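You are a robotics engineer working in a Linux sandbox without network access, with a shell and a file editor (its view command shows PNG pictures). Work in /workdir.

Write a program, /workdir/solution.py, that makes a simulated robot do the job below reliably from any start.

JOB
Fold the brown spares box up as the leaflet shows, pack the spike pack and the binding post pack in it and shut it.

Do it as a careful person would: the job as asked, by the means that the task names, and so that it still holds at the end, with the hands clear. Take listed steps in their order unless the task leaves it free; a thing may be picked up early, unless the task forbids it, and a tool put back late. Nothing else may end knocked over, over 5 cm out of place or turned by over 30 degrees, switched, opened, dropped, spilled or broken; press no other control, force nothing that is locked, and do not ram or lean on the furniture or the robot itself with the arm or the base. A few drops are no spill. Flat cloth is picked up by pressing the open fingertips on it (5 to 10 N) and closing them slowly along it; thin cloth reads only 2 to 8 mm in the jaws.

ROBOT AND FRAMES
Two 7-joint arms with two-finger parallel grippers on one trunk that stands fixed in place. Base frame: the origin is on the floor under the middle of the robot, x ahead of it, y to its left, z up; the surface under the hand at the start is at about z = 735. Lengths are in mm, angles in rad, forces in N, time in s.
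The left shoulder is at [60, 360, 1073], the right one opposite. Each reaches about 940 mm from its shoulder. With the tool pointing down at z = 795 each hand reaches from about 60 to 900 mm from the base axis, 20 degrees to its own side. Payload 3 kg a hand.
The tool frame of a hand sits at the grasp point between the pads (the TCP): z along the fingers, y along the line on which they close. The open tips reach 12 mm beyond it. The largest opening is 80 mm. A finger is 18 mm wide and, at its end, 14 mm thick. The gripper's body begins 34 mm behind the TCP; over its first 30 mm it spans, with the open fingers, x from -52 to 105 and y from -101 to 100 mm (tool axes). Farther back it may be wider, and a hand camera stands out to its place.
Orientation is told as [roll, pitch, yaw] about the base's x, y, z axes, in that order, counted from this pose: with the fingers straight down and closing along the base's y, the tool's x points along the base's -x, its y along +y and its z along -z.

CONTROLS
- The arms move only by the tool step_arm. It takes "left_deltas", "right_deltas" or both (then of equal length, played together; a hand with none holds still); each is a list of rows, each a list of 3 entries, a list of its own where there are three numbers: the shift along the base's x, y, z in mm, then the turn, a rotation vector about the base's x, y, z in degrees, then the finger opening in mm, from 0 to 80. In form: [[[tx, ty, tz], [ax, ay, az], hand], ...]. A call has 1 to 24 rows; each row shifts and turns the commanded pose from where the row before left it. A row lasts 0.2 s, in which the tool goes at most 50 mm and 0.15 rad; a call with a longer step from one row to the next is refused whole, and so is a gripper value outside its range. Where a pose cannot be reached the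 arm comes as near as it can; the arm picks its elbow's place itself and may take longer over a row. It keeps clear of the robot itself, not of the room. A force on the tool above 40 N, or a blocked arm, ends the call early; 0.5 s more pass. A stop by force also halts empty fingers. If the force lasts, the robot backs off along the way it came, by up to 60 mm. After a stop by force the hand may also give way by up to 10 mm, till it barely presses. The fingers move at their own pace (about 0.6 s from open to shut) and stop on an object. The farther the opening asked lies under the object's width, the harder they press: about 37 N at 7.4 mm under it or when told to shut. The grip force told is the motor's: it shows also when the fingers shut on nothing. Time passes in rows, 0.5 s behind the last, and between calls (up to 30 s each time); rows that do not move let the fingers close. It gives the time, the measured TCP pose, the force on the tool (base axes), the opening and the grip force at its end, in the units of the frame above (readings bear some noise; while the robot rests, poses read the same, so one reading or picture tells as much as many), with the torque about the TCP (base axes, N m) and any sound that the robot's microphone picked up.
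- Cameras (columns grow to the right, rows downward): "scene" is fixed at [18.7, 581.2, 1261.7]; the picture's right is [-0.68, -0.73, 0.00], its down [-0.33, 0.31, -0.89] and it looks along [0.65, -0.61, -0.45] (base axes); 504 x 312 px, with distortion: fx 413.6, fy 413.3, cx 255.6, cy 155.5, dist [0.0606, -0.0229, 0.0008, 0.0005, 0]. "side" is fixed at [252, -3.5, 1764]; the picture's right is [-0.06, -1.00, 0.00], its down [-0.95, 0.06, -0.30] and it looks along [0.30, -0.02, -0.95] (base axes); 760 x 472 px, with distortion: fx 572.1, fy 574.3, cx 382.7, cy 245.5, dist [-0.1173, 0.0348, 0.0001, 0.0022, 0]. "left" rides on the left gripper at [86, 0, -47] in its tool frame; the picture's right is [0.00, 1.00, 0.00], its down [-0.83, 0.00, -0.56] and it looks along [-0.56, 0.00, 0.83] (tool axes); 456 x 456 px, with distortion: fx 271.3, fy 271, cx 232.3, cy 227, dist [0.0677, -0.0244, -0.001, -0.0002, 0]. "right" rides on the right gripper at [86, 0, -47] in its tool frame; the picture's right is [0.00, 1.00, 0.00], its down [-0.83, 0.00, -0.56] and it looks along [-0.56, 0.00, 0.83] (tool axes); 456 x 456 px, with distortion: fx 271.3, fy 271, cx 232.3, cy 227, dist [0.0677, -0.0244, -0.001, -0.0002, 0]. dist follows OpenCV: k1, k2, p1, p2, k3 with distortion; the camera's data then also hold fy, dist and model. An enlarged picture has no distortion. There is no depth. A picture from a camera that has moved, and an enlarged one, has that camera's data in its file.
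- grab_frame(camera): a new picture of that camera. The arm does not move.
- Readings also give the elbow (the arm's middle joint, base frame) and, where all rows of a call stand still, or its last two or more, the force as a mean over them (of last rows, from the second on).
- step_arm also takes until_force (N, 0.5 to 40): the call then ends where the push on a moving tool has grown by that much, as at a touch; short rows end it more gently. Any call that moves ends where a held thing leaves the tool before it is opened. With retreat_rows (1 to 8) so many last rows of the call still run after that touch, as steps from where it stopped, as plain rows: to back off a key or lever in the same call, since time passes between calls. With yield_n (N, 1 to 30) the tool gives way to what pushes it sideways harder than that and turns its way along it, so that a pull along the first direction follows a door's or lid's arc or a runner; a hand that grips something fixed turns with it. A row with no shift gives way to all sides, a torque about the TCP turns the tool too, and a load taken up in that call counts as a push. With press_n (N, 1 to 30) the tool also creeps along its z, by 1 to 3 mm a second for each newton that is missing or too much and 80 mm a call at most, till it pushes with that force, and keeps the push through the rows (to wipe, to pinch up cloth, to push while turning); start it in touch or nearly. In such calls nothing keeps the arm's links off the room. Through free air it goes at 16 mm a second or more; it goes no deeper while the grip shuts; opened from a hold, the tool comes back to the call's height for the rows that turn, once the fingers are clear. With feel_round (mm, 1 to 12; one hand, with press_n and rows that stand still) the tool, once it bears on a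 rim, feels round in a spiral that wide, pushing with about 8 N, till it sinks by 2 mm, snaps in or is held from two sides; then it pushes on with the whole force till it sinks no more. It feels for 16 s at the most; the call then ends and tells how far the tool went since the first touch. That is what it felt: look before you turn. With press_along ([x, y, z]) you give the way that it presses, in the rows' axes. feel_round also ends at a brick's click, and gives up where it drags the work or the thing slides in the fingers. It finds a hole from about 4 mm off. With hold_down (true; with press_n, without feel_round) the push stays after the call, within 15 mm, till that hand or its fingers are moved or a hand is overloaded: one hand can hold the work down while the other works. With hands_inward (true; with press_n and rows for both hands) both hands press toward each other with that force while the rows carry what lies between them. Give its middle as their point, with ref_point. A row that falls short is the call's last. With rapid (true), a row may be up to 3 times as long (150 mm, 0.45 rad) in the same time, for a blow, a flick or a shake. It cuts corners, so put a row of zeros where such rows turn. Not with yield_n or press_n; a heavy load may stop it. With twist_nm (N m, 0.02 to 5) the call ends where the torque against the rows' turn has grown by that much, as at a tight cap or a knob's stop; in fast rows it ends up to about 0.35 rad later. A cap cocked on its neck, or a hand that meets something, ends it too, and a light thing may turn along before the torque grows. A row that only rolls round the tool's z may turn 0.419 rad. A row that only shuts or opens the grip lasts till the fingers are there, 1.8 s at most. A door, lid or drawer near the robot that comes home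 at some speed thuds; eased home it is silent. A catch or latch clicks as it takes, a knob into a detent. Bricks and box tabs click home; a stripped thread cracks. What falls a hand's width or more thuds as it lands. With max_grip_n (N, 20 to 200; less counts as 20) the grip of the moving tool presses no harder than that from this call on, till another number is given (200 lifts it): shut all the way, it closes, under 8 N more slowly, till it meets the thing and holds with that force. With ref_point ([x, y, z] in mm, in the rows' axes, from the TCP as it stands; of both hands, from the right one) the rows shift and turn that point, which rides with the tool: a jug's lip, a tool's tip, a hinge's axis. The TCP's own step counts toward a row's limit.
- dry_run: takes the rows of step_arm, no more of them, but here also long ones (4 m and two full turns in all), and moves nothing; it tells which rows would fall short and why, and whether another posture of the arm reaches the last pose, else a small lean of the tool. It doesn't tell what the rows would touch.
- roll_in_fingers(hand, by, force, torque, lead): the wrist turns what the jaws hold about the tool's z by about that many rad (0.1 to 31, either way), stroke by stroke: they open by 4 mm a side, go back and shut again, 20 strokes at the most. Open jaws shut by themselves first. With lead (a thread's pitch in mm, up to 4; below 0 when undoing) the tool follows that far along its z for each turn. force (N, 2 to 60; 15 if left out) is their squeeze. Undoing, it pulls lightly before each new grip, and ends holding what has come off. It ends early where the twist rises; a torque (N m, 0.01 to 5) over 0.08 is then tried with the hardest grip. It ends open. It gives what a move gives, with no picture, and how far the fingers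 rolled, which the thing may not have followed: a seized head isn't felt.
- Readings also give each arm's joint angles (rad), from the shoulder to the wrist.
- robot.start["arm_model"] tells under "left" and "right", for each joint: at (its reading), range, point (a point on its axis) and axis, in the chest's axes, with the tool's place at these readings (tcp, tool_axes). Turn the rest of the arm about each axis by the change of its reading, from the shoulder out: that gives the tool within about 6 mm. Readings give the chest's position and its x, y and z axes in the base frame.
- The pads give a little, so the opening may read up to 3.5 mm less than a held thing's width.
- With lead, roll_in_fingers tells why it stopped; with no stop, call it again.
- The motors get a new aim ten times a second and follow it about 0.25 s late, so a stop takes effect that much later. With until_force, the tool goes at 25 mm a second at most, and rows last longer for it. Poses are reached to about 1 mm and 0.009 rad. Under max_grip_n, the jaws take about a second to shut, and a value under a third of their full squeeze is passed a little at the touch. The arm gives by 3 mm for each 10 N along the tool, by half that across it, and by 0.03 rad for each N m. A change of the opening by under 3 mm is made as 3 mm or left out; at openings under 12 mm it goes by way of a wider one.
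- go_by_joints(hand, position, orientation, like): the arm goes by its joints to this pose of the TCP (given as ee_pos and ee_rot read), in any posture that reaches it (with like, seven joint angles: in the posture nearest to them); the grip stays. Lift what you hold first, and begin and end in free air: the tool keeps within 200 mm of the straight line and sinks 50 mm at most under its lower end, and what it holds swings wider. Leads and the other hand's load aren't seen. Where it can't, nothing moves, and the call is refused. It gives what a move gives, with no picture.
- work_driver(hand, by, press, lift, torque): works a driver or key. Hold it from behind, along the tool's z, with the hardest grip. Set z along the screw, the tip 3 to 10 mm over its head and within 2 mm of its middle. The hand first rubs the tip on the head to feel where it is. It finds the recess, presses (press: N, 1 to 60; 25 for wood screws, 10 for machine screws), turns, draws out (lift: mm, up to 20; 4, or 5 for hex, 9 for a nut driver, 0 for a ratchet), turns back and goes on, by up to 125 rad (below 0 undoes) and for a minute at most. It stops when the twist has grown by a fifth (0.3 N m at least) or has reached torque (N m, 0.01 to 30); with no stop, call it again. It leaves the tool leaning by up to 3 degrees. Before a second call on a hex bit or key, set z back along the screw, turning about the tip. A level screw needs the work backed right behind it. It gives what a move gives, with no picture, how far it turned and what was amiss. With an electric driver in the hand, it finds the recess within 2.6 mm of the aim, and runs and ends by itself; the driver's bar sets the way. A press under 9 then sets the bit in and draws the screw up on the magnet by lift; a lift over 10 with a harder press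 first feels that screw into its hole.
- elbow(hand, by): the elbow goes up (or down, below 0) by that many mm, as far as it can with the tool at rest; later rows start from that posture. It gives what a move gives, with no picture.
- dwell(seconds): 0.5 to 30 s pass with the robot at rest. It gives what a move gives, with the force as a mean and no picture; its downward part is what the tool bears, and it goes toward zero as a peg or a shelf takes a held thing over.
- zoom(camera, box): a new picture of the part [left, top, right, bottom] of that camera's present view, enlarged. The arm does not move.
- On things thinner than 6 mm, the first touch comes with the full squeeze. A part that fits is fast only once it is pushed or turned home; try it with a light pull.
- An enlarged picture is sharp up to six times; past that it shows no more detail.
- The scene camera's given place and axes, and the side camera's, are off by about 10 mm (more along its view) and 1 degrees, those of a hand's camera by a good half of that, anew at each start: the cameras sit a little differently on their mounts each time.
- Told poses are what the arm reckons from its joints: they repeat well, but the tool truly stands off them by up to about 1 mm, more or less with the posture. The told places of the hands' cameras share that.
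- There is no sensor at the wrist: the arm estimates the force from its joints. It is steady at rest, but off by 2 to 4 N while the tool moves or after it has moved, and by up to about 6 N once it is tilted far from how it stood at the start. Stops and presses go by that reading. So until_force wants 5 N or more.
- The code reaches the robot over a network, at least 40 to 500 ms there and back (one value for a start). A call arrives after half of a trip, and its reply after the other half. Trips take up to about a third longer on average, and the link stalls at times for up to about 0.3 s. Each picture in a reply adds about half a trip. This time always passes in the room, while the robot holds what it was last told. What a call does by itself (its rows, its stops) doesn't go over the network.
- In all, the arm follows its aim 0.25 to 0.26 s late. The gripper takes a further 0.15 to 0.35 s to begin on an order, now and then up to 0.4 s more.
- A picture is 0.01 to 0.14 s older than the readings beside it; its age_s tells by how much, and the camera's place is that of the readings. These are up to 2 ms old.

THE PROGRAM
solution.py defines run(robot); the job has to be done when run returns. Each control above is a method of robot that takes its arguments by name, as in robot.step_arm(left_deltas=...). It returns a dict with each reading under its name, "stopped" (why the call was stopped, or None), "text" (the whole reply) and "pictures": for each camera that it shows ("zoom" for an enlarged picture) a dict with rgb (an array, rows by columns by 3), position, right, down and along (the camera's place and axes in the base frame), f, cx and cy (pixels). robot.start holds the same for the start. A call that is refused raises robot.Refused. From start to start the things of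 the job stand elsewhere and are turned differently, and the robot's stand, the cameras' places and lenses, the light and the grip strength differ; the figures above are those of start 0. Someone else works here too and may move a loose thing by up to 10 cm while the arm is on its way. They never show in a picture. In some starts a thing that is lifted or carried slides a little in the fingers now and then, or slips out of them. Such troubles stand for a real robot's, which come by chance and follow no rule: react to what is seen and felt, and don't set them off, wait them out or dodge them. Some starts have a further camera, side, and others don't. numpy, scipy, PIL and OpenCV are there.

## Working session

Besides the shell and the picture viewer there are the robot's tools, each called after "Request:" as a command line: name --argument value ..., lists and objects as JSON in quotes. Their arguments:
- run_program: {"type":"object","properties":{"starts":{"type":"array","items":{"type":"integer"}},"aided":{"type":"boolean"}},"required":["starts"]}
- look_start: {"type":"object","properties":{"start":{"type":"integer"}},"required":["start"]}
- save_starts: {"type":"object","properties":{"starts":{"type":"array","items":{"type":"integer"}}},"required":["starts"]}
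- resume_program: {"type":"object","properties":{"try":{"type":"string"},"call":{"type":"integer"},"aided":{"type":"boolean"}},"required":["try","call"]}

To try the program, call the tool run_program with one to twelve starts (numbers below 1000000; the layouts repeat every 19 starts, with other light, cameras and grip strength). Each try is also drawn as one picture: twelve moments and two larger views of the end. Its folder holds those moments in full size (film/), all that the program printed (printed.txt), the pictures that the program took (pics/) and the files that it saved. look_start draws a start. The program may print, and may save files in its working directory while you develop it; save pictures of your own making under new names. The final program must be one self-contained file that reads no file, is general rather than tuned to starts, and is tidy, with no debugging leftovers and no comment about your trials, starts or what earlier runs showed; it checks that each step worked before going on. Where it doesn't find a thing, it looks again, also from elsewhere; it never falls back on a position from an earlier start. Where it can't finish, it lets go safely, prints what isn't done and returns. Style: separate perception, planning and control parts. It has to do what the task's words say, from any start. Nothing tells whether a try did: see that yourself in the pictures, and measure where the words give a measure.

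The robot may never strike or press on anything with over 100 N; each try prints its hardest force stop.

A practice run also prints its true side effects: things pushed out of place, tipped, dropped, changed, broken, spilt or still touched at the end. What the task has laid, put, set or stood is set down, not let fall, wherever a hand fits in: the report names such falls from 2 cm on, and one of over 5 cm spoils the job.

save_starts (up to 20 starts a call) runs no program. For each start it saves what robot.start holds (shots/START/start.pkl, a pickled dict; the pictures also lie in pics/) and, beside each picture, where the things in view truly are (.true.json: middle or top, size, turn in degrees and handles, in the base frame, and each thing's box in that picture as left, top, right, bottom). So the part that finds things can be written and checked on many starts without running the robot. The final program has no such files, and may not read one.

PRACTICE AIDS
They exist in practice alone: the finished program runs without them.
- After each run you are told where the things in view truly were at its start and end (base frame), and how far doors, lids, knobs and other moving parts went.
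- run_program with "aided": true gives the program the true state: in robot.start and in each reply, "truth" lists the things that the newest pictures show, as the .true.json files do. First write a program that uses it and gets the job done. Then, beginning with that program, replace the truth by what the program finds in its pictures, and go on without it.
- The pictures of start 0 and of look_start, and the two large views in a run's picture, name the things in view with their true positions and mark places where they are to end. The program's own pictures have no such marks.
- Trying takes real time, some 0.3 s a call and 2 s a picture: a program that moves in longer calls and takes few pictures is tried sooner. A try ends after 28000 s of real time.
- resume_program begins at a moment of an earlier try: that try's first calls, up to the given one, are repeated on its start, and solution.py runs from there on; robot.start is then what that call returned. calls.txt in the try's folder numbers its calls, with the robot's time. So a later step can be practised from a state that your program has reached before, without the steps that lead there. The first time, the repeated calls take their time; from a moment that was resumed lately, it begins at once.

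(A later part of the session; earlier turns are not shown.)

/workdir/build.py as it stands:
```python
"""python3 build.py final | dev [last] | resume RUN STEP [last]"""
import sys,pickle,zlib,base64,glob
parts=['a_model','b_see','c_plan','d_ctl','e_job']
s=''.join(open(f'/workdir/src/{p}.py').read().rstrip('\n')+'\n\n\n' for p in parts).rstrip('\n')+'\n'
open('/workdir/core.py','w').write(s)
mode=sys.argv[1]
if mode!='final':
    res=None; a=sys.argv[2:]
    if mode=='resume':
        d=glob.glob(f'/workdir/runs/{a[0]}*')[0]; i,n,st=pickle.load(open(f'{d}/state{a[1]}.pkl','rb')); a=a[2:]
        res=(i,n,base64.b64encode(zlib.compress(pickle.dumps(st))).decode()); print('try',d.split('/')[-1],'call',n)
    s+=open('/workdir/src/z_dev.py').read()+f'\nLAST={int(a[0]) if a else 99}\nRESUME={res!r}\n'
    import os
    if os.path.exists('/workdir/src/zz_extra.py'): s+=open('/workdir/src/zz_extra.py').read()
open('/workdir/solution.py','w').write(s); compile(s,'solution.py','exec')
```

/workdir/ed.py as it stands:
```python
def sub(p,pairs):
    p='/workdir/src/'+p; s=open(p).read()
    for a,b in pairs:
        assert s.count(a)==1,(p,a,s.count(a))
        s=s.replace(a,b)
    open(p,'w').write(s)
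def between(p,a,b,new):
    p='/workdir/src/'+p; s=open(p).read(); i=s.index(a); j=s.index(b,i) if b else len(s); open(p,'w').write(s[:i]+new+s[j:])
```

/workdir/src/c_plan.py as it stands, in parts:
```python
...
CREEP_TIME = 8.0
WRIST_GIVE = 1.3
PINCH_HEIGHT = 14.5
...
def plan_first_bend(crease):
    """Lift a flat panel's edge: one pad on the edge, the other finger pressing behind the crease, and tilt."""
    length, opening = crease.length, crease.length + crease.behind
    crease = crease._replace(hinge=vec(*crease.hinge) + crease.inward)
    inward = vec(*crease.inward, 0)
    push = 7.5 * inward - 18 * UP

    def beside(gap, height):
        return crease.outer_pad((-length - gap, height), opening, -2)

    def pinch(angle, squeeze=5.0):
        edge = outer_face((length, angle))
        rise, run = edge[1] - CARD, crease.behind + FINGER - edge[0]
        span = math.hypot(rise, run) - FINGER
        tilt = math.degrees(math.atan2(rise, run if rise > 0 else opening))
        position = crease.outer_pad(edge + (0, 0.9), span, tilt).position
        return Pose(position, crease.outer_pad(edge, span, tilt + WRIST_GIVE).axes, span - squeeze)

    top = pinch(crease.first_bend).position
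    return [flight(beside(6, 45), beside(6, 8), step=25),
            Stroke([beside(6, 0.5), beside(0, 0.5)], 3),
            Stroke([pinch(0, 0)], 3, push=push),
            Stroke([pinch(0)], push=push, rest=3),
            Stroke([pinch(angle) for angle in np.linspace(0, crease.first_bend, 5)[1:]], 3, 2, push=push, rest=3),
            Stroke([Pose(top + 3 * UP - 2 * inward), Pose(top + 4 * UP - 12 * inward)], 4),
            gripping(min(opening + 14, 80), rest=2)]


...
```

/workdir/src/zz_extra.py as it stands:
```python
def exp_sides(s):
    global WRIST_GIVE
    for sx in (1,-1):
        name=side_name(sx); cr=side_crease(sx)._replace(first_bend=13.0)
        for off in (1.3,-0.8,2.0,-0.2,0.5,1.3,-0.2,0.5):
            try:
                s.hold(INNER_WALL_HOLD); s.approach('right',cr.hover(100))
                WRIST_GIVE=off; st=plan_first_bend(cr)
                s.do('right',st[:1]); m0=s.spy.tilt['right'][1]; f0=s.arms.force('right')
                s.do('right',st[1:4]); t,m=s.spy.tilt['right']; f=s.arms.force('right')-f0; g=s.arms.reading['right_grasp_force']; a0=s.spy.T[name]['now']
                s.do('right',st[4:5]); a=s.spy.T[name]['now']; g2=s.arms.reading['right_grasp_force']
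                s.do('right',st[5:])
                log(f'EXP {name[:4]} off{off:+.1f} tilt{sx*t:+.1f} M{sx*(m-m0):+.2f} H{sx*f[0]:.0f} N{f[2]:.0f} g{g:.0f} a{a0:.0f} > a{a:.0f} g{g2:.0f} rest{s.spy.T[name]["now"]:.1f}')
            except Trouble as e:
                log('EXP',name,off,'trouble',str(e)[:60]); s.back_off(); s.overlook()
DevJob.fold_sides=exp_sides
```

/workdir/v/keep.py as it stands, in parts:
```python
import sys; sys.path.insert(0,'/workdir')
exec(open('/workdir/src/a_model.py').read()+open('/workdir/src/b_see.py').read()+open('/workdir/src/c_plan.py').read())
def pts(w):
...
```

Request:
run_program --starts '[7,2,6]' --aided true

```text
start 7: the program ran to its end; ended at 354 s after 207 calls; force stops 0; side effects: spares box inner is still touched; picture: runs/069_start7/film.png
truly, at the start (base frame, mm): brown spares box middle [565.0, -260.0, 736.0], turned 156.0 degrees; spike pack middle [511.0, 108.0, 746.0], turned -12.0 degrees; brown spares box inside top [564.0, -262.0, 738.0], turned 156.0 degrees; binding post pack middle [592.0, 2.0, 746.0], turned 55.0 degrees; brown spares box right back ear middle [412.0, -315.0, 736.0], turned to 0.0 degrees (shut 90.0, open 0.0); brown spares box right lid wing middle [376.0, -420.0, 736.0], turned to 0.0 degrees (shut 90.0, open 0.0); brown spares box back wall middle [519.0, -363.0, 736.0], turned to -0.0 degrees (shut 90.0, open 0.0); brown spares box lid middle [475.0, -461.0, 736.0], turned to 0.0 degrees (shut 90.0, open 0.0); brown spares box right side middle [458.0, -213.0, 736.0], turned to 0.0 degrees (shut 90.0, open 0.0); brown spares box lid flap middle [434.0, -554.0, 736.0], turned to 0.0 degrees (shut 90.0, open 0.0); brown spares box left lid wing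 middle [572.0, -507.0, 736.0], turned to 0.0 degrees (shut 90.0, open 0.0); brown spares box left back ear middle [626.0, -410.0, 736.0], turned to 0.0 degrees (shut 90.0, open 0.0); oak diffuser block middle [530.0, 345.0, 760.0], turned -85.0 degrees; cherry diffuser block middle [655.0, 345.0, 775.0], turned -86.0 degrees; brown spares box right front ear middle [504.0, -110.0, 736.0], turned to -0.0 degrees (shut 90.0, open 0.0); brown spares box inner wall middle [634.0, -105.0, 736.0], turned to -0.0 degrees (shut 90.0, open 0.0)
truly, at the end (base frame, mm): brown spares box middle [536.0, -221.0, 737.0], turned -179.0 degrees; spike pack middle [511.0, 108.0, 746.0], turned -12.0 degrees; brown spares box inside top [536.0, -222.0, 738.0], turned -179.0 degrees; binding post pack middle [624.0, 70.0, 746.0], turned 0.0 degrees; brown spares box inner wall middle [533.0, -51.0, 736.0], turned to 0.5 degrees (shut 90.0, open 0.0); brown spares box wall top middle [534.0, -79.0, 736.0], turned to -0.2 degrees (shut 90.0, open 0.0); brown spares box right side middle [419.0, -223.0, 737.0], turned to -0.2 degrees (shut 90.0, open 0.0); brown spares box front wall middle [534.0, -108.0, 737.0], turned to -0.2 degrees (shut 90.0, open 0.0); brown spares box right front ear middle [417.0, -110.0, 737.0], turned to 0.0 degrees (shut 90.0, open 0.0); brown spares box left front ear middle [651.0, -106.0, 737.0], turned to 0.0 degrees (shut 90.0, open 0.0); brown spares box right back ear middle [421.0, -334.0, 737.0], turned to 0.1 degrees (shut 90.0, open 0.0); brown spares box back wall middle [538.0, -333.0, 737.0], turned to -0.1 degrees (shut 90.0, open 0.0); brown spares box left side middle [653.0, -218.0, 737.0], turned to 0.0 degrees (shut 90.0, open 0.0);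 brown spares box right lid wing middle [433.0, -445.0, 737.0], turned to 0.2 degrees (shut 90.0, open 0.0); brown spares box lid middle [540.0, -440.0, 737.0], turned to 0.1 degrees (shut 90.0, open 0.0); brown spares box left back ear middle [655.0, -330.0, 737.0], turned to 0.1 degrees (shut 90.0, open 0.0)
truly, parts that move: brown spares box right back ear turns from 90 (shut) to 0 (open) degrees: 0 at the start, 0 to 0.2 on the way, 0.1 at the end; brown spares box right lid wing turns from 90 (shut) to 0 (open) degrees: 0 at the start, 0 to 0.2 on the way, 0.2 at the end; brown spares box back wall turns from 90 (shut) to 0 (open) degrees: -0 at the start, -0.2 to -0 on the way, -0.1 at the end; brown spares box lid turns from 90 (shut) to 0 (open) degrees: 0 at the start, 0 to 0.2 on the way, 0.1 at the end; brown spares box right side turns from 90 (shut) to 0 (open) degrees: 0 at the start, -0.2 to 11.6 on the way, -0.2 at the end; brown spares box lid flap turns from 90 (shut) to 0 (open) degrees: 0 at the start, 0 to 0 on the way, -0 at the end; brown spares box left lid wing turns from 90 (shut) to 0 (open) degrees: 0 at the start, 0 to 0.1 on the way, 0.1 at the end; brown spares box left back ear turns from 90 (shut) to 0 (open) degrees: 0 at the start, 0 to 0.1 on the way, 0.1 at the end

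start 2: the program ran to its end; ended at 406 s after 213 calls; force stops 0; side effects: spares box inner is still touched; picture: runs/069_start2/film.png
truly, at the start (base frame, mm): brown spares box middle [517.0, -8.0, 736.0], turned 140.0 degrees; spike pack middle [630.0, 215.0, 746.0], turned -90.0 degrees; brown spares box inside top [516.0, -10.0, 738.0], turned 140.0 degrees; binding post pack middle [467.0, 288.0, 746.0], turned -109.0 degrees; brown spares box left back ear middle [535.0, -169.0, 736.0], turned to 0.0 degrees (shut 90.0, open 0.0); brown spares box left side middle [607.0, -83.0, 736.0], turned to -0.0 degrees (shut 90.0, open 0.0); brown spares box back wall middle [445.0, -95.0, 736.0], turned to -0.0 degrees (shut 90.0, open 0.0); brown spares box left lid wing middle [457.0, -248.0, 736.0], turned to 0.0 degrees (shut 90.0, open 0.0); brown spares box lid middle [377.0, -177.0, 736.0], turned to -0.0 degrees (shut 90.0, open 0.0); oak diffuser block middle [530.0, 495.0, 760.0], turned -85.0 degrees; brown spares box right front ear middle [498.0, 153.0, 736.0], turned to -0.0 degrees (shut 90.0, open 0.0); cherry diffuser block middle [655.0, 495.0, 775.0], turned -86.0 degrees; brown spares box left front ear middle [679.0, 4.0, 736.0], turned to -0.0 degrees (shut 90.0, open 0.0); brown spares box right back ear middle [355.0, -20.0, 736.0], turned to 0.0 degrees (shut 90.0, open 0.0); brown spares box front wall middle [588.0, 78.0, 736.0], turned to -0.0 degrees (shut 90.0, open 0.0); oak diffuser block middle [530.0, 575.0, 780.0], turned -90.0 degrees
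truly, at the end (base frame, mm): brown spares box middle [535.0, -10.0, 737.0], turned -180.0 degrees; spike pack middle [633.0, 273.0, 746.0], turned 1.0 degrees; brown spares box inside top [535.0, -12.0, 738.0], turned -180.0 degrees; binding post pack middle [467.0, 288.0, 746.0], turned -109.0 degrees; brown spares box inner wall middle [533.0, 159.0, 736.0], turned to 0.4 degrees (shut 90.0, open 0.0); brown spares box wall top middle [534.0, 131.0, 736.0], turned to -0.3 degrees (shut 90.0, open 0.0); brown spares box right side middle [418.0, -11.0, 737.0], turned to -0.1 degrees (shut 90.0, open 0.0); brown spares box front wall middle [534.0, 102.0, 737.0], turned to -0.1 degrees (shut 90.0, open 0.0); brown spares box right front ear middle [417.0, 102.0, 737.0], turned to 0.0 degrees (shut 90.0, open 0.0); brown spares box left front ear middle [651.0, 103.0, 737.0], turned to -0.0 degrees (shut 90.0, open 0.0); brown spares box right back ear middle [419.0, -123.0, 737.0], turned to 0.0 degrees (shut 90.0, open 0.0); brown spares box back wall middle [536.0, -122.0, 737.0], turned to -0.1 degrees (shut 90.0, open 0.0); brown spares box left side middle [652.0, -9.0, 737.0], turned to 0.0 degrees (shut 90.0, open 0.0); brown spares box right lid wing middle [430.0, -233.0, 737.0], turned to 0.1 degrees (shut 90.0, open 0.0); brown spares box lid middle [536.0, -229.0, 737.0], turned to 0.0 degrees (shut 90.0, open 0.0); brown spares box left back ear middle [653.0, -121.0, 737.0], turned to 0.1 degrees (shut 90.0, open 0.0)
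truly, parts that move: brown spares box left back ear turns from 90 (shut) to 0 (open) degrees: 0 at the start, 0 to 0.1 on the way, 0.1 at the end; brown spares box left side turns from 90 (shut) to 0 (open) degrees: -0 at the start, -0.2 to 12.6 on the way, 0 at the end; brown spares box back wall turns from 90 (shut) to 0 (open) degrees: -0 at the start, -0.2 to -0 on the way, -0.1 at the end; brown spares box left lid wing turns from 90 (shut) to 0 (open) degrees: 0 at the start, 0 to 0.1 on the way, 0.1 at the end; brown spares box lid turns from 90 (shut) to 0 (open) degrees: -0 at the start, -0 to 0.2 on the way, 0 at the end; brown spares box right front ear turns from 90 (shut) to 0 (open) degrees: -0 at the start, -0 to -0 on the way, 0 at the end; brown spares box left front ear turns from 90 (shut) to 0 (open) degrees: -0 at the start, -0 to -0 on the way, -0 at the end; brown spares box right back ear turns from 90 (shut) to 0 (open) degrees: 0 at the start, 0 to 0.1 on the way, 0 at the end

start 6: the program ran to its end; ended at 353 s after 205 calls; force stops 0; side effects: spares box inner is still touched; picture: runs/069_start6/film.png
truly, at the start (base frame, mm): brown spares box middle [590.0, -136.0, 736.0], turned 179.0 degrees; spike pack middle [610.0, 122.0, 746.0], turned -73.0 degrees; brown spares box inside top [590.0, -137.0, 738.0], turned 179.0 degrees; binding post pack middle [762.0, 206.0, 746.0], turned 168.0 degrees; oak diffuser block middle [630.0, 445.0, 760.0], turned -85.0 degrees; brown spares box right back ear middle [471.0, -246.0, 736.0], turned to 0.0 degrees (shut 90.0, open 0.0); brown spares box back wall middle [588.0, -248.0, 736.0], turned to -0.0 degrees (shut 90.0, open 0.0); brown spares box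 right side middle [472.0, -134.0, 736.0], turned to -0.0 degrees (shut 90.0, open 0.0); brown spares box right lid wing middle [479.0, -357.0, 736.0], turned to 0.0 degrees (shut 90.0, open 0.0); cherry diffuser block middle [755.0, 445.0, 775.0], turned -86.0 degrees; oak diffuser block middle [630.0, 525.0, 780.0], turned -90.0 degrees; brown spares box lid middle [586.0, -355.0, 736.0], turned to 0.0 degrees (shut 90.0, open 0.0); brown spares box inner wall middle [592.0, 34.0, 736.0], turned to -0.0 degrees (shut 90.0, open 0.0); brown spares box wall top middle [592.0, 5.0, 736.0], turned to -0.0 degrees (shut 90.0, open 0.0); brown spares box right front ear middle [474.0, -21.0, 736.0], turned to -0.0 degrees (shut 90.0, open 0.0); brown spares box left back ear middle [705.0, -249.0, 736.0], turned to 0.0 degrees (shut 90.0, open 0.0)
truly, at the end (base frame, mm): brown spares box middle [586.0, -134.0, 737.0], turned -179.0 degrees; spike pack middle [613.0, 140.0, 746.0], turned 0.0 degrees; brown spares box inside top [586.0, -136.0, 738.0], turned -179.0 degrees; binding post pack middle [762.0, 206.0, 746.0], turned 168.0 degrees; brown spares box inner wall middle [584.0, 35.0, 736.0], turned to 0.5 degrees (shut 90.0, open 0.0); brown spares box wall top middle [585.0, 7.0, 736.0], turned to -0.3 degrees (shut 90.0, open 0.0); brown spares box right side middle [469.0, -136.0, 736.0], turned to -0.4 degrees (shut 90.0, open 0.0); brown spares box front wall middle [585.0, -22.0, 737.0], turned to -0.2 degrees (shut 90.0, open 0.0); brown spares box right front ear middle [468.0, -23.0, 737.0], turned to 0.1 degrees (shut 90.0, open 0.0); brown spares box left front ear middle [702.0, -21.0, 737.0], turned to -0.0 degrees (shut 90.0, open 0.0); brown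 spares box right back ear middle [471.0, -247.0, 737.0], turned to 0.1 degrees (shut 90.0, open 0.0); brown spares box back wall middle [588.0, -247.0, 737.0], turned to -0.1 degrees (shut 90.0, open 0.0); brown spares box left side middle [704.0, -133.0, 737.0], turned to 0.0 degrees (shut 90.0, open 0.0); brown spares box right lid wing middle [482.0, -358.0, 737.0], turned to 0.0 degrees (shut 90.0, open 0.0); brown spares box lid middle [589.0, -354.0, 737.0], turned to 0.1 degrees (shut 90.0, open 0.0); brown spares box left back ear middle [705.0, -245.0, 737.0], turned to 0.0 degrees (shut 90.0, open 0.0)
truly, parts that move: brown spares box right back ear turns from 90 (shut) to 0 (open) degrees: 0 at the start, 0 to 0.1 on the way, 0.1 at the end; brown spares box back wall turns from 90 (shut) to 0 (open) degrees: -0 at the start, -0.2 to -0 on the way, -0.1 at the end; brown spares box right side turns from 90 (shut) to 0 (open) degrees: -0 at the start, -0.6 to 12 on the way, -0.4 at the end; brown spares box right lid wing turns from 90 (shut) to 0 (open) degrees: 0 at the start, 0 to 0.1 on the way, 0 at the end; brown spares box lid turns from 90 (shut) to 0 (open) degrees: 0 at the start, 0 to 0.2 on the way, 0.1 at the end; brown spares box inner wall turns from 90 (shut) to 0 (open) degrees: -0 at the start, -0 to 0.5 on the way, 0.5 at the end; brown spares box wall top turns from 90 (shut) to 0 (open) degrees: -0 at the start, -0.4 to 0.1 on the way, -0.3 at the end; brown spares box right front ear turns from 90 (shut) to 0 (open) degrees: -0 at the start, -0 to 0.1 on the way, 0.1 at the end
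```

```bash
cd /workdir && for s in 7 2 6; do echo start $s; grep EXP runs/069_start$s/log.txt | cut -c5-; done
```

```text
start 7
far  off+1.3 tilt+1.6 M-0.45 H10 N18 g11 a0 > a12 g10 rest-0.3
far  off-0.8 tilt+2.2 M+0.64 H9 N17 g5 a0 > a9 g4 rest-0.1
far  off+2.0 tilt+0.8 M-0.33 H9 N14 g14 a1 > a13 g13 rest-0.2
far  off-0.2 tilt+2.1 M+0.14 H10 N16 g8 a0 > a10 g7 rest-0.2
far  off+0.5 tilt+1.9 M-0.60 H10 N16 g12 a0 > a12 g10 rest-0.2
far  off+1.3 tilt+1.5 M-0.36 H9 N16 g14 a0 > a12 g12 rest0.0
far  off-0.2 tilt+2.1 M+0.33 H10 N12 g9 a0 > a10 g7 rest0.0
far  off+0.5 tilt+1.8 M-0.35 H11 N13 g13 a-0 > a11 g12 rest-0.2
near off+1.3 tilt+2.1 M-0.06 H2 N13 g8 a0 > a11 g8 rest-0.0
near off-0.8 tilt+2.4 M+0.76 H7 N15 g3 a0 > a8 g1 rest0.0
near off+2.0 tilt+1.6 M-0.34 H6 N16 g12 a0 > a12 g10 rest-0.1
near off-0.2 tilt+2.2 M+0.53 H7 N18 g7 a0 > a10 g8 rest-0.1
near off+0.5 tilt+2.2 M+0.29 H4 N16 g8 a0 > a10 g6 rest-0.1
near off+1.3 tilt+2.1 M+0.00 H5 N16 g10 a0 > a11 g9 rest-0.1
near off-0.2 tilt+2.3 M+0.73 H7 N20 g5 a0 > a9 g4 rest-0.1
near off+0.5 tilt+2.2 M+0.39 H7 N17 g8 a0 > a10 g6 rest-0.2
start 2
far  off+1.3 tilt+1.7 M-0.31 H9 N14 g10 a0 > a12 g9 rest-0.0
far  off-0.8 tilt+2.2 M+0.31 H12 N15 g6 a0 > a9 g5 rest-0.1
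far  off+2.0 tilt+1.2 M-0.60 H8 N16 g13 a1 > a13 g11 rest-0.0
far  off-0.2 tilt+2.1 M-0.15 H11 N14 g9 a0 > a10 g7 rest-0.2
far  off+0.5 tilt+2.0 M-0.28 H9 N16 g11 a0 > a12 g9 rest-0.2
far  off+1.3 tilt+1.1 M-0.50 H9 N12 g10 a0 > a12 g9 rest0.0
far  off-0.2 tilt+2.1 M-0.28 H10 N17 g8 a0 > a10 g7 rest-0.1
far  off+0.5 tilt+2.0 M-0.21 H10 N15 g10 a0 > a11 g10 rest-0.2
near off+1.3 tilt+2.0 M-0.21 H8 N16 g8 a0 > a11 g7 rest-0.1
near off-0.8 tilt+2.4 M+0.96 H8 N16 g4 a0 > a8 g2 rest-0.0
near off+2.0 tilt+1.8 M-0.26 H7 N12 g11 a0 > a11 g9 rest-0.1
near off-0.2 tilt+2.2 M+0.89 H7 N16 g6 a0 > a9 g6 rest-0.1
near off+0.5 tilt+2.1 M+0.17 H7 N13 g8 a0 > a10 g8 rest-0.1
near off+1.3 tilt+1.9 M-0.45 H6 N13 g10 a0 > a11 g9 rest-0.1
near off-0.2 tilt+2.2 M+0.38 H7 N12 g6 a0 > a10 g6 rest-0.1
near off+0.5 tilt+2.1 M+0.24 H6 N14 g7 a0 > a10 g5 rest-0.1
start 6
far  off+1.3 tilt+1.8 M-0.43 H9 N16 g6 a0 > a11 g6 rest-0.1
far  off-0.8 tilt+2.2 M+0.57 H7 N16 g6 a0 > a9 g5 rest-0.1
far  off+2.0 tilt+1.4 M-0.53 H6 N17 g8 a0 > a12 g8 rest-0.2
far  off-0.2 tilt+2.1 M+0.12 H8 N16 g8 a0 > a10 g8 rest-0.1
far  off+0.5 tilt+2.0 M-0.07 H8 N16 g7 a0 > a11 g7 rest-0.2
far  off+1.3 tilt+1.9 M-0.36 H6 N14 g10 a0 > a12 g10 rest-0.0
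far  off-0.2 tilt+2.1 M-0.09 H10 N15 g8 a0 > a11 g7 rest-0.3
far  off+0.5 tilt+1.9 M-0.49 H8 N17 g8 a0 > a11 g7 rest-0.3
near off+1.3 tilt+2.2 M-0.30 H8 N17 g11 a-0 > a11 g9 rest-0.6
near off-0.8 tilt+3.9 M-0.15 H7 N12 g11 a-0 > a11 g9 rest-0.1
near off+2.0 tilt+1.5 M-0.21 H8 N15 g10 a0 > a12 g9 rest-0.4
near off-0.2 tilt+3.5 M-0.27 H10 N13 g10 a-0 > a11 g9 rest-0.3
near off+0.5 tilt+2.8 M-0.30 H10 N14 g10 a-0 > a11 g9 rest-0.5
near off+1.3 tilt+2.3 M-0.26 H11 N16 g11 a-0 > a11 g9 rest-0.3
near off-0.2 tilt+3.6 M-0.29 H9 N16 g10 a-0 > a11 g9 rest-0.4
near off+0.5 tilt+2.8 M-0.29 H11 N15 g10 a-0 > a11 g10 rest-0.4
```

```bash
cd /workdir && rm src/zz_extra.py && python3 - <<'E'
from ed import *
sub('c_plan.py',[("WRIST_GIVE = 1.3","WRIST_GIVE = 0.5"),("crease.first_bend, 5)[1:]], 3, 2, push=push","crease.first_bend, 5)[1:]], 3, 1.4, push=push")])
E
python3 build.py dev
```

```text
(no output)
```

Request:
run_program --starts '[7,11,12,13,14,15]' --aided true

```text
start 7: the program ran to its end; ended at 884 s after 445 calls; force stops 0; side effects: none; picture: runs/070_start7/film.png
truly, at the start (base frame, mm): brown spares box middle [565.0, -260.0, 736.0], turned 156.0 degrees; spike pack middle [511.0, 108.0, 746.0], turned -12.0 degrees; brown spares box inside top [564.0, -262.0, 738.0], turned 156.0 degrees; binding post pack middle [592.0, 2.0, 746.0], turned 55.0 degrees; brown spares box right back ear middle [412.0, -315.0, 736.0], turned to 0.0 degrees (shut 90.0, open 0.0); brown spares box right lid wing middle [376.0, -420.0, 736.0], turned to 0.0 degrees (shut 90.0, open 0.0); brown spares box back wall middle [519.0, -363.0, 736.0], turned to -0.0 degrees (shut 90.0, open 0.0); brown spares box lid middle [475.0, -461.0, 736.0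], turned to 0.0 degrees (shut 90.0, open 0.0); brown spares box right side middle [458.0, -213.0, 736.0], turned to 0.0 degrees (shut 90.0, open 0.0); brown spares box lid flap middle [434.0, -554.0, 736.0], turned to 0.0 degrees (shut 90.0, open 0.0); brown spares box left lid wing middle [572.0, -507.0, 736.0], turned to 0.0 degrees (shut 90.0, open 0.0); brown spares box left back ear middle [626.0, -410.0, 736.0], turned to 0.0 degrees (shut 90.0, open 0.0); oak diffuser block middle [530.0, 345.0, 760.0], turned -85.0 degrees; cherry diffuser block middle [655.0, 345.0, 775.0], turned -86.0 degrees; brown spares box right front ear middle [504.0, -110.0, 736.0], turned to -0.0 degrees (shut 90.0, open 0.0); brown spares box inner wall middle [634.0, -105.0, 736.0], turned to -0.0 degrees (shut 90.0, open 0.0)
truly, at the end (base frame, mm): brown spares box middle [546.0, -100.0, 736.0], turned -180.0 degrees; spike pack middle [516.0, -137.0, 749.0], turned -90.0 degrees; binding post pack middle [577.0, -80.0, 749.0], turned -89.0 degrees; brown spares box wall top middle [546.0, -16.0, 788.0], turned to 88.8 degrees (shut 90.0, open 0.0); brown spares box right side middle [454.0, -100.0, 762.0], turned to 90.2 degrees (shut 90.0, open 0.0); brown spares box right lid wing middle [459.0, -105.0, 764.0], turned to 89.1 degrees (shut 90.0, open 0.0); brown spares box front wall middle [546.0, -13.0, 762.0], turned to 89.4 degrees (shut 90.0, open 0.0); brown spares box inner wall middle [546.0, -20.0, 763.0], turned to 90.4 degrees (shut 90.0, open 0.0); brown spares box lid flap middle [546.0, -25.0, 760.0], turned to 85.1 degrees (shut 90.0, open 0.0); brown spares box lid middle [546.0, -107.0, 784.0], turned to 94.6 degrees (shut 90.0, open 0.0); brown spares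 box left front ear middle [608.0, -16.0, 762.0], turned to 89.6 degrees (shut 90.0, open 0.0); brown spares box right back ear middle [483.0, -184.0, 762.0], turned to 89.5 degrees (shut 90.0, open 0.0); brown spares box back wall middle [546.0, -188.0, 762.0], turned to 87.7 degrees (shut 90.0, open 0.0); brown spares box left lid wing middle [631.0, -104.0, 764.0], turned to 95.0 degrees (shut 90.0, open 0.0); brown spares box left side middle [637.0, -100.0, 762.0], turned to 89.8 degrees (shut 90.0, open 0.0); brown spares box left back ear middle [609.0, -183.0, 762.0], turned to 89.5 degrees (shut 90.0, open 0.0)
truly, parts that move: brown spares box right back ear turns from 90 (shut) to 0 (open) degrees: 0 at the start, -67.2 to 145.8 on the way, 89.5 at the end; brown spares box right lid wing turns from 90 (shut) to 0 (open) degrees: 0 at the start, 0 to 162.4 on the way, 89.1 at the end; brown spares box back wall turns from 90 (shut) to 0 (open) degrees: -0 at the start, -1.6 to 90.5 on the way, 87.7 at the end; brown spares box lid turns from 90 (shut) to 0 (open) degrees: 0 at the start, -0.6 to 94.6 on the way, 94.6 at the end; brown spares box right side turns from 90 (shut) to 0 (open) degrees: 0 at the start, 0 to 159.1 on the way, 90.2 at the end; brown spares box lid flap turns from 90 (shut) to 0 (open) degrees: 0 at the start, 0 to 108.2 on the way, 85.1 at the end; brown spares box left lid wing turns from 90 (shut) to 0 (open) degrees: 0 at the start, 0 to 162.4 on the way, 95 at the end; brown spares box left back ear turns from 90 (shut) to 0 (open) degrees: 0 at the start, -52.9 to 143.8 on the way, 89.5 at the end
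laying out: the binding post pack is not in the fingers
DONE 878.7

start 11: the program ran to its end; ended at 1085 s after 555 calls; force stops 3, the hardest at 44 N; side effects: none; picture: runs/070_start11/film.png
truly, at the start (base frame, mm): brown spares box middle [625.0, -142.0, 736.0], turned 165.0 degrees; spike pack middle [806.0, 79.0, 746.0], turned 94.0 degrees; brown spares box inside top [625.0, -143.0, 738.0], turned 165.0 degrees; binding post pack middle [793.0, 228.0, 746.0], turned 111.0 degrees; brown spares box back wall middle [596.0, -250.0, 736.0], turned to -0.0 degrees (shut 90.0, open 0.0); oak diffuser block middle [630.0, 395.0, 760.0], turned -85.0 degrees; brown spares box right back ear middle [483.0, -220.0, 736.0], turned to 0.0 degrees (shut 90.0, open 0.0); brown spares box right side middle [512.0, -112.0, 736.0], turned to 0.0 degrees (shut 90.0, open 0.0); brown spares box lid middle [569.0, -354.0, 736.0], turned to 0.0 degrees (shut 90.0, open 0.0); cherry diffuser block middle [755.0, 395.0, 775.0], turned -86.0 degrees; brown spares box left back ear middle [710.0, -280.0, 736.0], turned to 0.0 degrees (shut 90.0, open 0.0); oak diffuser block middle [630.0, 475.0, 780.0], turned -90.0 degrees; brown spares box right lid wing middle [465.0, -330.0, 736.0], turned to 0.0 degrees (shut 90.0, open 0.0); brown spares box left side middle [738.0, -172.0, 736.0], turned to 0.0 degrees (shut 90.0, open 0.0); brown spares box front wall middle [654.0, -33.0, 736.0], turned to -0.0 degrees (shut 90.0, open 0.0); brown spares box right front ear middle [540.0, -3.0, 736.0], turned to -0.0 degrees (shut 90.0, open 0.0)
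truly, at the end (base frame, mm): brown spares box middle [583.0, -115.0, 736.0], turned -180.0 degrees; spike pack middle [551.0, -116.0, 749.0], turned 75.0 degrees; brown spares box inside top [583.0, -117.0, 738.0], turned -180.0 degrees; binding post pack middle [614.0, -90.0, 749.0], turned 90.0 degrees; brown spares box right front ear middle [519.0, -33.0, 763.0], turned to 89.9 degrees (shut 90.0, open 0.0); brown spares box wall top middle [582.0, -32.0, 788.0], turned to 76.3 degrees (shut 90.0, open 0.0); brown spares box right side middle [491.0, -116.0, 762.0], turned to 88.4 degrees (shut 90.0, open 0.0); brown spares box inner wall middle [582.0, -36.0, 764.0], turned to 102.7 degrees (shut 90.0, open 0.0); brown spares box front wall middle [582.0, -29.0, 762.0], turned to 89.6 degrees (shut 90.0, open 0.0); brown spares box right back ear middle [519.0, -192.0, 763.0], turned to 103.7 degrees (shut 90.0, open 0.0); brown spares box left front ear middle [645.0, -32.0, 763.0], turned to 89.9 degrees (shut 90.0, open 0.0); brown spares box right lid wing middle [499.0, -233.0, 833.0], turned to 97.4 degrees (shut 90.0, open 0.0); brown spares box lid flap middle [584.0, -235.0, 922.0], turned to 56.5 degrees (shut 90.0, open 0.0); brown spares box left side middle [675.0, -115.0, 762.0], turned to 88.4 degrees (shut 90.0, open 0.0); brown spares box lid middle [584.0, -252.0, 829.0], turned to 77.2 degrees (shut 90.0, open 0.0); brown spares box back wall middle [584.0, -227.0, 742.0], turned to 12.5 degrees (shut 90.0, open 0.0)
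truly, parts that move: brown spares box back wall turns from 90 (shut) to 0 (open) degrees: -0 at the start, -1.6 to 39.2 on the way, 12.5 at the end; brown spares box right back ear turns from 90 (shut) to 0 (open) degrees: 0 at the start, -68.7 to 172 on the way, 103.7 at the end; brown spares box right side turns from 90 (shut) to 0 (open) degrees: 0 at the start, -0.2 to 159.4 on the way, 88.4 at the end; brown spares box lid turns from 90 (shut) to 0 (open) degrees: 0 at the start, -0.6 to 128 on the way, 77.2 at the end; brown spares box left back ear turns from 90 (shut) to 0 (open) degrees: 0 at the start, -56.4 to 172 on the way, 103.7 at the end; brown spares box right lid wing turns from 90 (shut) to 0 (open) degrees: 0 at the start, 0 to 163.6 on the way, 97.4 at the end; brown spares box left side turns from 90 (shut) to 0 (open) degrees: 0 at the start, 0 to 156.1 on the way, 88.4 at the end; brown spares box front wall turns from 90 (shut) to 0 (open) degrees: -0 at the start, -0.8 to 90.6 on the way, 89.6 at the end
shutting the lid: stopped in row 9 (right hand): the force on the tool passed its limit at 40 N (the readings are from after the stop); the commanded pose is now the measured one
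shutting the lid: stopped in row 9 (right hand): the force on the tool passed its limit at 41 N (the readings are from after the stop); the commanded pose is now the measured one
shutting the lid: stopped in row 9 (right hand): the force on the tool passed its limit at 44 N (the readings are from after the stop); the commanded pose is now the measured one
FAILED in 9 shut the lid: shutting the lid: no success in 6 tries

start 12: the program ran to its end; ended at 933 s after 430 calls; force stops 1, the hardest at 40 N; side effects: none; picture: runs/070_start12/film.png
truly, at the start (base frame, mm): brown spares box middle [679.0, -163.0, 736.0], turned 157.0 degrees; spike pack middle [742.0, 172.0, 746.0], turned -82.0 degrees; brown spares box inside top [678.0, -165.0, 738.0], turned 157.0 degrees; binding post pack middle [599.0, 105.0, 746.0], turned -49.0 degrees; brown spares box right lid wing middle [495.0, -328.0, 736.0], turned to 0.0 degrees (shut 90.0, open 0.0); brown spares box right back ear middle [528.0, -221.0, 736.0], turned to 0.0 degrees (shut 90.0, open 0.0); brown spares box right front ear middle [614.0, -14.0, 736.0], turned to -0.0 degrees (shut 90.0, open 0.0); brown spares box lid middle [595.0, -366.0, 736.0], turned to 0.0 degrees (shut 90.0, open 0.0); brown spares box inner wall middle [744.0, -6.0, 736.0], turned to -0.0 degrees (shut 90.0, open 0.0); brown spares box back wall middle [636.0, -267.0, 736.0], turned to -0.0 degrees (shut 90.0, open 0.0); oak diffuser block middle [630.0, 395.0, 760.0], turned -85.0 degrees; brown spares box wall top middle [733.0, -33.0, 736.0], turned to -0.0 degrees (shut 90.0, open 0.0); brown spares box right side middle [571.0, -118.0, 736.0], turned to 0.0 degrees (shut 90.0, open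 0.0); cherry diffuser block middle [755.0, 395.0, 775.0], turned -86.0 degrees; brown spares box lid flap middle [556.0, -460.0, 736.0], turned to 0.0 degrees (shut 90.0, open 0.0); brown spares box front wall middle [722.0, -59.0, 736.0], turned to -0.0 degrees (shut 90.0, open 0.0)
truly, at the end (base frame, mm): brown spares box middle [586.0, -45.0, 736.0], turned 179.0 degrees; spike pack middle [555.0, -80.0, 749.0], turned -91.0 degrees; brown spares box inside top [586.0, -46.0, 738.0], turned 179.0 degrees; binding post pack middle [617.0, -25.0, 749.0], turned -91.0 degrees; brown spares box right front ear middle [526.0, 40.0, 762.0], turned to 89.6 degrees (shut 90.0, open 0.0); brown spares box wall top middle [588.0, 39.0, 788.0], turned to 87.7 degrees (shut 90.0, open 0.0); brown spares box right side middle [495.0, -43.0, 762.0], turned to 89.7 degrees (shut 90.0, open 0.0); brown spares box right lid wing middle [500.0, -48.0, 764.0], turned to 92.8 degrees (shut 90.0, open 0.0); brown spares box front wall middle [588.0, 42.0, 762.0], turned to 89.4 degrees (shut 90.0, open 0.0); brown spares box inner wall middle [588.0, 35.0, 763.0], turned to 91.5 degrees (shut 90.0, open 0.0); brown spares box lid flap middle [588.0, 30.0, 760.0], turned to 85.1 degrees (shut 90.0, open 0.0); brown spares box lid middle [586.0, -52.0, 784.0], turned to 94.6 degrees (shut 90.0, open 0.0); brown spares box left front ear middle [650.0, 38.0, 762.0], turned to 89.6 degrees (shut 90.0, open 0.0); brown spares box right back ear middle [522.0, -127.0, 762.0], turned to 89.5 degrees (shut 90.0, open 0.0); brown spares box back wall middle [585.0, -132.0, 762.0], turned to 87.7 degrees (shut 90.0, open 0.0); brown spares box left lid wing middle [671.0, -51.0, 764.0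], turned to 96.2 degrees (shut 90.0, open 0.0)
truly, parts that move: brown spares box right lid wing turns from 90 (shut) to 0 (open) degrees: 0 at the start, 0 to 163.5 on the way, 92.8 at the end; brown spares box right back ear turns from 90 (shut) to 0 (open) degrees: 0 at the start, -70 to 147 on the way, 89.5 at the end; brown spares box right front ear turns from 90 (shut) to 0 (open) degrees: -0 at the start, -69.6 to 145.3 on the way, 89.6 at the end; brown spares box lid turns from 90 (shut) to 0 (open) degrees: 0 at the start, -0.6 to 94.6 on the way, 94.6 at the end; brown spares box inner wall turns from 90 (shut) to 0 (open) degrees: -0 at the start, -0 to 109.7 on the way, 91.5 at the end; brown spares box back wall turns from 90 (shut) to 0 (open) degrees: -0 at the start, -1.1 to 90.5 on the way, 87.7 at the end; brown spares box wall top turns from 90 (shut) to 0 (open) degrees: -0 at the start, -1.4 to 97.7 on the way, 87.7 at the end; brown spares box right side turns from 90 (shut) to 0 (open) degrees: 0 at the start, -0.1 to 159.8 on the way, 89.7 at the end
shutting the lid: stopped in row 8 (left hand): the force on the tool passed its limit at 40 N (the readings are from after the stop); the commanded pose is now the measured one
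DONE 927.3

start 13: the program ran to its end; ended at 893 s after 405 calls; force stops 0; side effects: none; picture: runs/070_start13/film.png
truly, at the start (base frame, mm): brown spares box middle [591.0, -16.0, 736.0], turned -176.0 degrees; spike pack middle [731.0, 188.0, 746.0], turned 151.0 degrees; brown spares box inside top [591.0, -17.0, 738.0], turned -176.0 degrees; binding post pack middle [606.0, 299.0, 746.0], turned 28.0 degrees; brown spares box back wall middle [598.0, -128.0, 736.0], turned to -0.0 degrees (shut 90.0, open 0.0); brown spares box left back ear middle [715.0, -120.0, 736.0], turned to 0.0 degrees (shut 90.0, open 0.0); brown spares box lid middle [605.0, -234.0, 736.0], turned to 0.0 degrees (shut 90.0, open 0.0); brown spares box left lid wing middle [712.0, -231.0, 736.0], turned to 0.0 degrees (shut 90.0, open 0.0); brown spares box right back ear middle [481.0, -134.0, 736.0], turned to 0.0 degrees (shut 90.0, open 0.0); brown spares box left side middle [708.0, -8.0, 736.0], turned to 0.0 degrees (shut 90.0, open 0.0); brown spares box right lid wing middle [498.0, -244.0, 736.0], turned to 0.0 degrees (shut 90.0, open 0.0); brown spares box lid flap middle [611.0, -337.0, 736.0], turned to 0.0 degrees (shut 90.0, open 0.0); brown spares box right side middle [474.0, -23.0, 736.0], turned to -0.0 degrees (shut 90.0, open 0.0); brown spares box inner wall middle [580.0, 154.0, 736.0], turned to -0.0 degrees (shut 90.0, open 0.0); brown spares box front wall middle [584.0, 96.0, 736.0], turned to -0.0 degrees (shut 90.0, open 0.0); brown spares box wall top middle [582.0, 125.0, 736.0], turned to -0.0 degrees (shut 90.0, open 0.0)
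truly, at the end (base frame, mm): brown spares box middle [586.0, -6.0, 736.0], turned 180.0 degrees; spike pack middle [554.0, -43.0, 749.0], turned 90.0 degrees; brown spares box inside top [585.0, -7.0, 738.0], turned 180.0 degrees; binding post pack middle [616.0, 13.0, 749.0], turned -91.0 degrees; brown spares box right front ear middle [524.0, 78.0, 762.0], turned to 89.6 degrees (shut 90.0, open 0.0); brown spares box wall top middle [586.0, 78.0, 788.0], turned to 88.1 degrees (shut 90.0, open 0.0); brown spares box right side middle [494.0, -5.0, 762.0], turned to 89.7 degrees (shut 90.0, open 0.0); brown spares box right lid wing middle [500.0, -10.0, 764.0], turned to 94.1 degrees (shut 90.0, open 0.0); brown spares box front wall middle [586.0, 81.0, 762.0], turned to 89.4 degrees (shut 90.0, open 0.0); brown spares box inner wall middle [586.0, 74.0, 763.0], turned to 91.1 degrees (shut 90.0, open 0.0); brown spares box lid flap middle [586.0, 69.0, 760.0], turned to 85.1 degrees (shut 90.0, open 0.0); brown spares box lid middle [585.0, -13.0, 784.0], turned to 94.6 degrees (shut 90.0, open 0.0); brown spares box left front ear middle [648.0, 77.0, 762.0], turned to 89.6 degrees (shut 90.0, open 0.0); brown spares box right back ear middle [522.0, -89.0, 762.0], turned to 89.5 degrees (shut 90.0, open 0.0); brown spares box back wall middle [585.0, -93.0, 762.0], turned to 87.7 degrees (shut 90.0, open 0.0); brown spares box left lid wing middle [671.0, -11.0, 764.0], turned to 93.6 degrees (shut 90.0, open 0.0)
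truly, parts that move: brown spares box back wall turns from 90 (shut) to 0 (open) degrees: -0 at the start, -1.7 to 90.5 on the way, 87.7 at the end; brown spares box left back ear turns from 90 (shut) to 0 (open) degrees: 0 at the start, -48.9 to 143.3 on the way, 89.5 at the end; brown spares box lid turns from 90 (shut) to 0 (open) degrees: 0 at the start, -0.6 to 94.6 on the way, 94.6 at the end; brown spares box left lid wing turns from 90 (shut) to 0 (open) degrees: 0 at the start, 0 to 161.7 on the way, 93.6 at the end; brown spares box right back ear turns from 90 (shut) to 0 (open) degrees: 0 at the start, -66.7 to 144.3 on the way, 89.5 at the end; brown spares box left side turns from 90 (shut) to 0 (open) degrees: 0 at the start, 0 to 153.9 on the way, 89.7 at the end; brown spares box right lid wing turns from 90 (shut) to 0 (open) degrees: 0 at the start, 0 to 164.5 on the way, 94.1 at the end; brown spares box lid flap turns from 90 (shut) to 0 (open) degrees: 0 at the start, 0 to 110.6 on the way, 85.1 at the end
DONE 886.8

start 14: the program ran to its end; ended at 851 s after 408 calls; force stops 0; side effects: none; picture: runs/070_start14/film.png
truly, at the start (base frame, mm): brown spares box middle [582.0, -217.0, 736.0], turned -175.0 degrees; spike pack middle [630.0, 85.0, 746.0], turned -44.0 degrees; brown spares box inside top [582.0, -218.0, 738.0], turned -175.0 degrees; binding post pack middle [519.0, 104.0, 746.0], turned 141.0 degrees; cherry diffuser block middle [705.0, 345.0, 775.0], turned -86.0 degrees; oak diffuser block middle [580.0, 345.0, 760.0], turned -85.0 degrees; oak diffuser block middle [580.0, 425.0, 780.0], turned -90.0 degrees; brown spares box back wall middle [592.0, -329.0, 736.0], turned to -0.0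 degrees (shut 90.0, open 0.0); brown spares box right side middle [465.0, -227.0, 736.0], turned to 0.0 degrees (shut 90.0, open 0.0); brown spares box right back ear middle [475.0, -339.0, 736.0], turned to 0.0 degrees (shut 90.0, open 0.0); walnut diffuser block middle [705.0, 425.0, 765.0], turned -89.0 degrees; brown spares box left side middle [698.0, -206.0, 736.0], turned to 0.0 degrees (shut 90.0, open 0.0); brown spares box front wall middle [572.0, -105.0, 736.0], turned to -0.0 degrees (shut 90.0, open 0.0); brown spares box left back ear middle [708.0, -318.0, 736.0], turned to 0.0 degrees (shut 90.0, open 0.0); brown spares box lid middle [601.0, -435.0, 736.0], turned to 0.0 degrees (shut 90.0, open 0.0); brown spares box right front ear middle [455.0, -115.0, 736.0], turned to -0.0 degrees (shut 90.0, open 0.0)
truly, at the end (base frame, mm): brown spares box middle [592.0, -58.0, 736.0], turned 179.0 degrees; spike pack middle [560.0, -94.0, 749.0], turned -90.0 degrees; brown spares box inside top [591.0, -60.0, 738.0], turned 179.0 degrees; binding post pack middle [624.0, -37.0, 749.0], turned 89.0 degrees; brown spares box right front ear middle [530.0, 26.0, 762.0], turned to 89.6 degrees (shut 90.0, open 0.0); brown spares box wall top middle [593.0, 25.0, 788.0], turned to 88.2 degrees (shut 90.0, open 0.0); brown spares box right side middle [500.0, -57.0, 762.0], turned to 89.6 degrees (shut 90.0, open 0.0); brown spares box right lid wing middle [506.0, -62.0, 765.0], turned to 95.6 degrees (shut 90.0, open 0.0); brown spares box front wall middle [593.0, 28.0, 762.0], turned to 89.4 degrees (shut 90.0, open 0.0); brown spares box inner wall middle [593.0, 21.0, 763.0], turned to 91.0 degrees (shut 90.0, open 0.0); brown spares box lid flap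 middle [592.0, 17.0, 761.0], turned to 85.6 degrees (shut 90.0, open 0.0); brown spares box lid middle [591.0, -65.0, 785.0], turned to 94.2 degrees (shut 90.0, open 0.0); brown spares box left front ear middle [655.0, 24.0, 762.0], turned to 89.6 degrees (shut 90.0, open 0.0); brown spares box right back ear middle [527.0, -141.0, 762.0], turned to 89.5 degrees (shut 90.0, open 0.0); brown spares box back wall middle [590.0, -146.0, 762.0], turned to 87.7 degrees (shut 90.0, open 0.0); brown spares box left lid wing middle [677.0, -64.0, 765.0], turned to 95.3 degrees (shut 90.0, open 0.0)
truly, parts that move: brown spares box back wall turns from 90 (shut) to 0 (open) degrees: -0 at the start, -1.1 to 90.5 on the way, 87.7 at the end; brown spares box right side turns from 90 (shut) to 0 (open) degrees: 0 at the start, 0 to 159.9 on the way, 89.6 at the end; brown spares box right back ear turns from 90 (shut) to 0 (open) degrees: 0 at the start, -70.4 to 144.5 on the way, 89.5 at the end; brown spares box left side turns from 90 (shut) to 0 (open) degrees: 0 at the start, 0 to 151.6 on the way, 89.9 at the end; brown spares box front wall turns from 90 (shut) to 0 (open) degrees: -0 at the start, -1 to 90.6 on the way, 89.4 at the end; brown spares box left back ear turns from 90 (shut) to 0 (open) degrees: 0 at the start, -40.6 to 145.7 on the way, 89.5 at the end; brown spares box lid turns from 90 (shut) to 0 (open) degrees: 0 at the start, -0.4 to 94.2 on the way, 94.2 at the end; brown spares box right front ear turns from 90 (shut) to 0 (open) degrees: -0 at the start, -70 to 144.8 on the way, 89.6 at the end
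DONE 845.8

start 15: the program ran to its end; ended at 825 s after 392 calls; force stops 1, the hardest at 48 N; side effects: none; picture: runs/070_start15/film.png
truly, at the start (base frame, mm): brown spares box middle [550.0, -196.0, 736.0], turned 175.0 degrees; spike pack middle [649.0, 53.0, 746.0], turned -62.0 degrees; brown spares box inside top [550.0, -198.0, 738.0], turned 175.0 degrees; binding post pack middle [498.0, 145.0, 746.0], turned -2.0 degrees; brown spares box back wall middle [540.0, -308.0, 736.0], turned to -0.0 degrees (shut 90.0, open 0.0); leaflet middle [811.0, 0.0, 868.0], turned 90.0 degrees; brown spares box left back ear middle [656.0, -318.0, 736.0], turned to 0.0 degrees (shut 90.0, open 0.0); brown spares box lid middle [529.0, -414.0, 736.0], turned to 0.0 degrees (shut 90.0, open 0.0); brown spares box left lid wing middle [636.0, -428.0, 736.0], turned to 0.0 degrees (shut 90.0, open 0.0); brown spares box left side middle [667.0, -207.0, 736.0], turned to 0.0 degrees (shut 90.0, open 0.0); brown spares box inner wall middle [566.0, -27.0, 736.0], turned to -0.0 degrees (shut 90.0, open 0.0); brown spares box right back ear middle [423.0, -296.0, 736.0], turned to 0.0 degrees (shut 90.0, open 0.0); brown spares box right lid wing middle [423.0, -408.0, 736.0], turned to 0.0 degrees (shut 90.0, open 0.0); brown spares box wall top middle [563.0, -55.0, 736.0], turned to -0.0 degrees (shut 90.0, open 0.0); leaflet middle [818.0, -463.0, 868.0], turned -89.0 degrees; brown spares box right side middle [433.0, -185.0, 736.0], turned to 0.0 degrees (shut 90.0, open 0.0)
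truly, at the end (base frame, mm): brown spares box middle [491.0, -142.0, 736.0], turned -177.0 degrees; spike pack middle [609.0, 80.0, 746.0], turned 0.0 degrees; brown spares box inside top [491.0, -144.0, 738.0], turned -177.0 degrees; binding post pack middle [498.0, 145.0, 746.0], turned -2.0 degrees; brown spares box back wall middle [495.0, -255.0, 736.0], turned to -0.0 degrees (shut 90.0, open 0.0); brown spares box right back ear middle [431.0, -231.0, 762.0], turned to 84.7 degrees (shut 90.0, open 0.0); brown spares box left back ear middle [557.0, -225.0, 762.0], turned to 85.4 degrees (shut 90.0, open 0.0); brown spares box lid flap middle [504.0, -455.0, 754.0], turned to 54.6 degrees (shut 90.0, open 0.0); brown spares box lid middle [500.0, -361.0, 736.0], turned to 0.0 degrees (shut 90.0, open 0.0); brown spares box right lid wing middle [394.0, -369.0, 737.0], turned to 1.4 degrees (shut 90.0, open 0.0); brown spares box left lid wing middle [607.0, -360.0, 737.0], turned to 0.3 degrees (shut 90.0, open 0.0); brown spares box right side middle [399.0, -146.0, 762.0], turned to 89.9 degrees (shut 90.0, open 0.0); brown spares box left side middle [582.0, -138.0, 762.0], turned to 90.0 degrees (shut 90.0, open 0.0); brown spares box wall top middle [487.0, -59.0, 788.0], turned to 88.0 degrees (shut 90.0, open 0.0); brown spares box inner wall middle [487.0, -63.0, 763.0], turned to 91.2 degrees (shut 90.0, open 0.0); brown spares box front wall middle [487.0, -56.0, 762.0], turned to 89.4 degrees (shut 90.0, open 0.0)
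truly, parts that move: brown spares box back wall turns from 90 (shut) to 0 (open) degrees: -0 at the start, -0.4 to 0.2 on the way, -0 at the end; brown spares box left back ear turns from 90 (shut) to 0 (open) degrees: 0 at the start, -50.9 to 144.8 on the way, 85.4 at the end; brown spares box lid turns from 90 (shut) to 0 (open) degrees: 0 at the start, -0.1 to 0.9 on the way, 0 at the end; brown spares box left lid wing turns from 90 (shut) to 0 (open) degrees: 0 at the start, 0 to 0.3 on the way, 0.3 at the end; brown spares box left side turns from 90 (shut) to 0 (open) degrees: 0 at the start, 0 to 154.5 on the way, 90 at the end; brown spares box inner wall turns from 90 (shut) to 0 (open) degrees: -0 at the start, -0.2 to 108.3 on the way, 91.2 at the end; brown spares box right back ear turns from 90 (shut) to 0 (open) degrees: 0 at the start, -58.2 to 142.9 on the way, 84.7 at the end; brown spares box right lid wing turns from 90 (shut) to 0 (open) degrees: 0 at the start, 0 to 1.4 on the way, 1.4 at the end
creasing the near wing: stopped in row 2 (left hand): the force on the tool passed its limit at 48 N (the readings are from after the stop) (forearm on the other arm); the commanded pose is now the measured one
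FAILED in 6 crease the wings: creasing the near wing: no success in 6 tries
```

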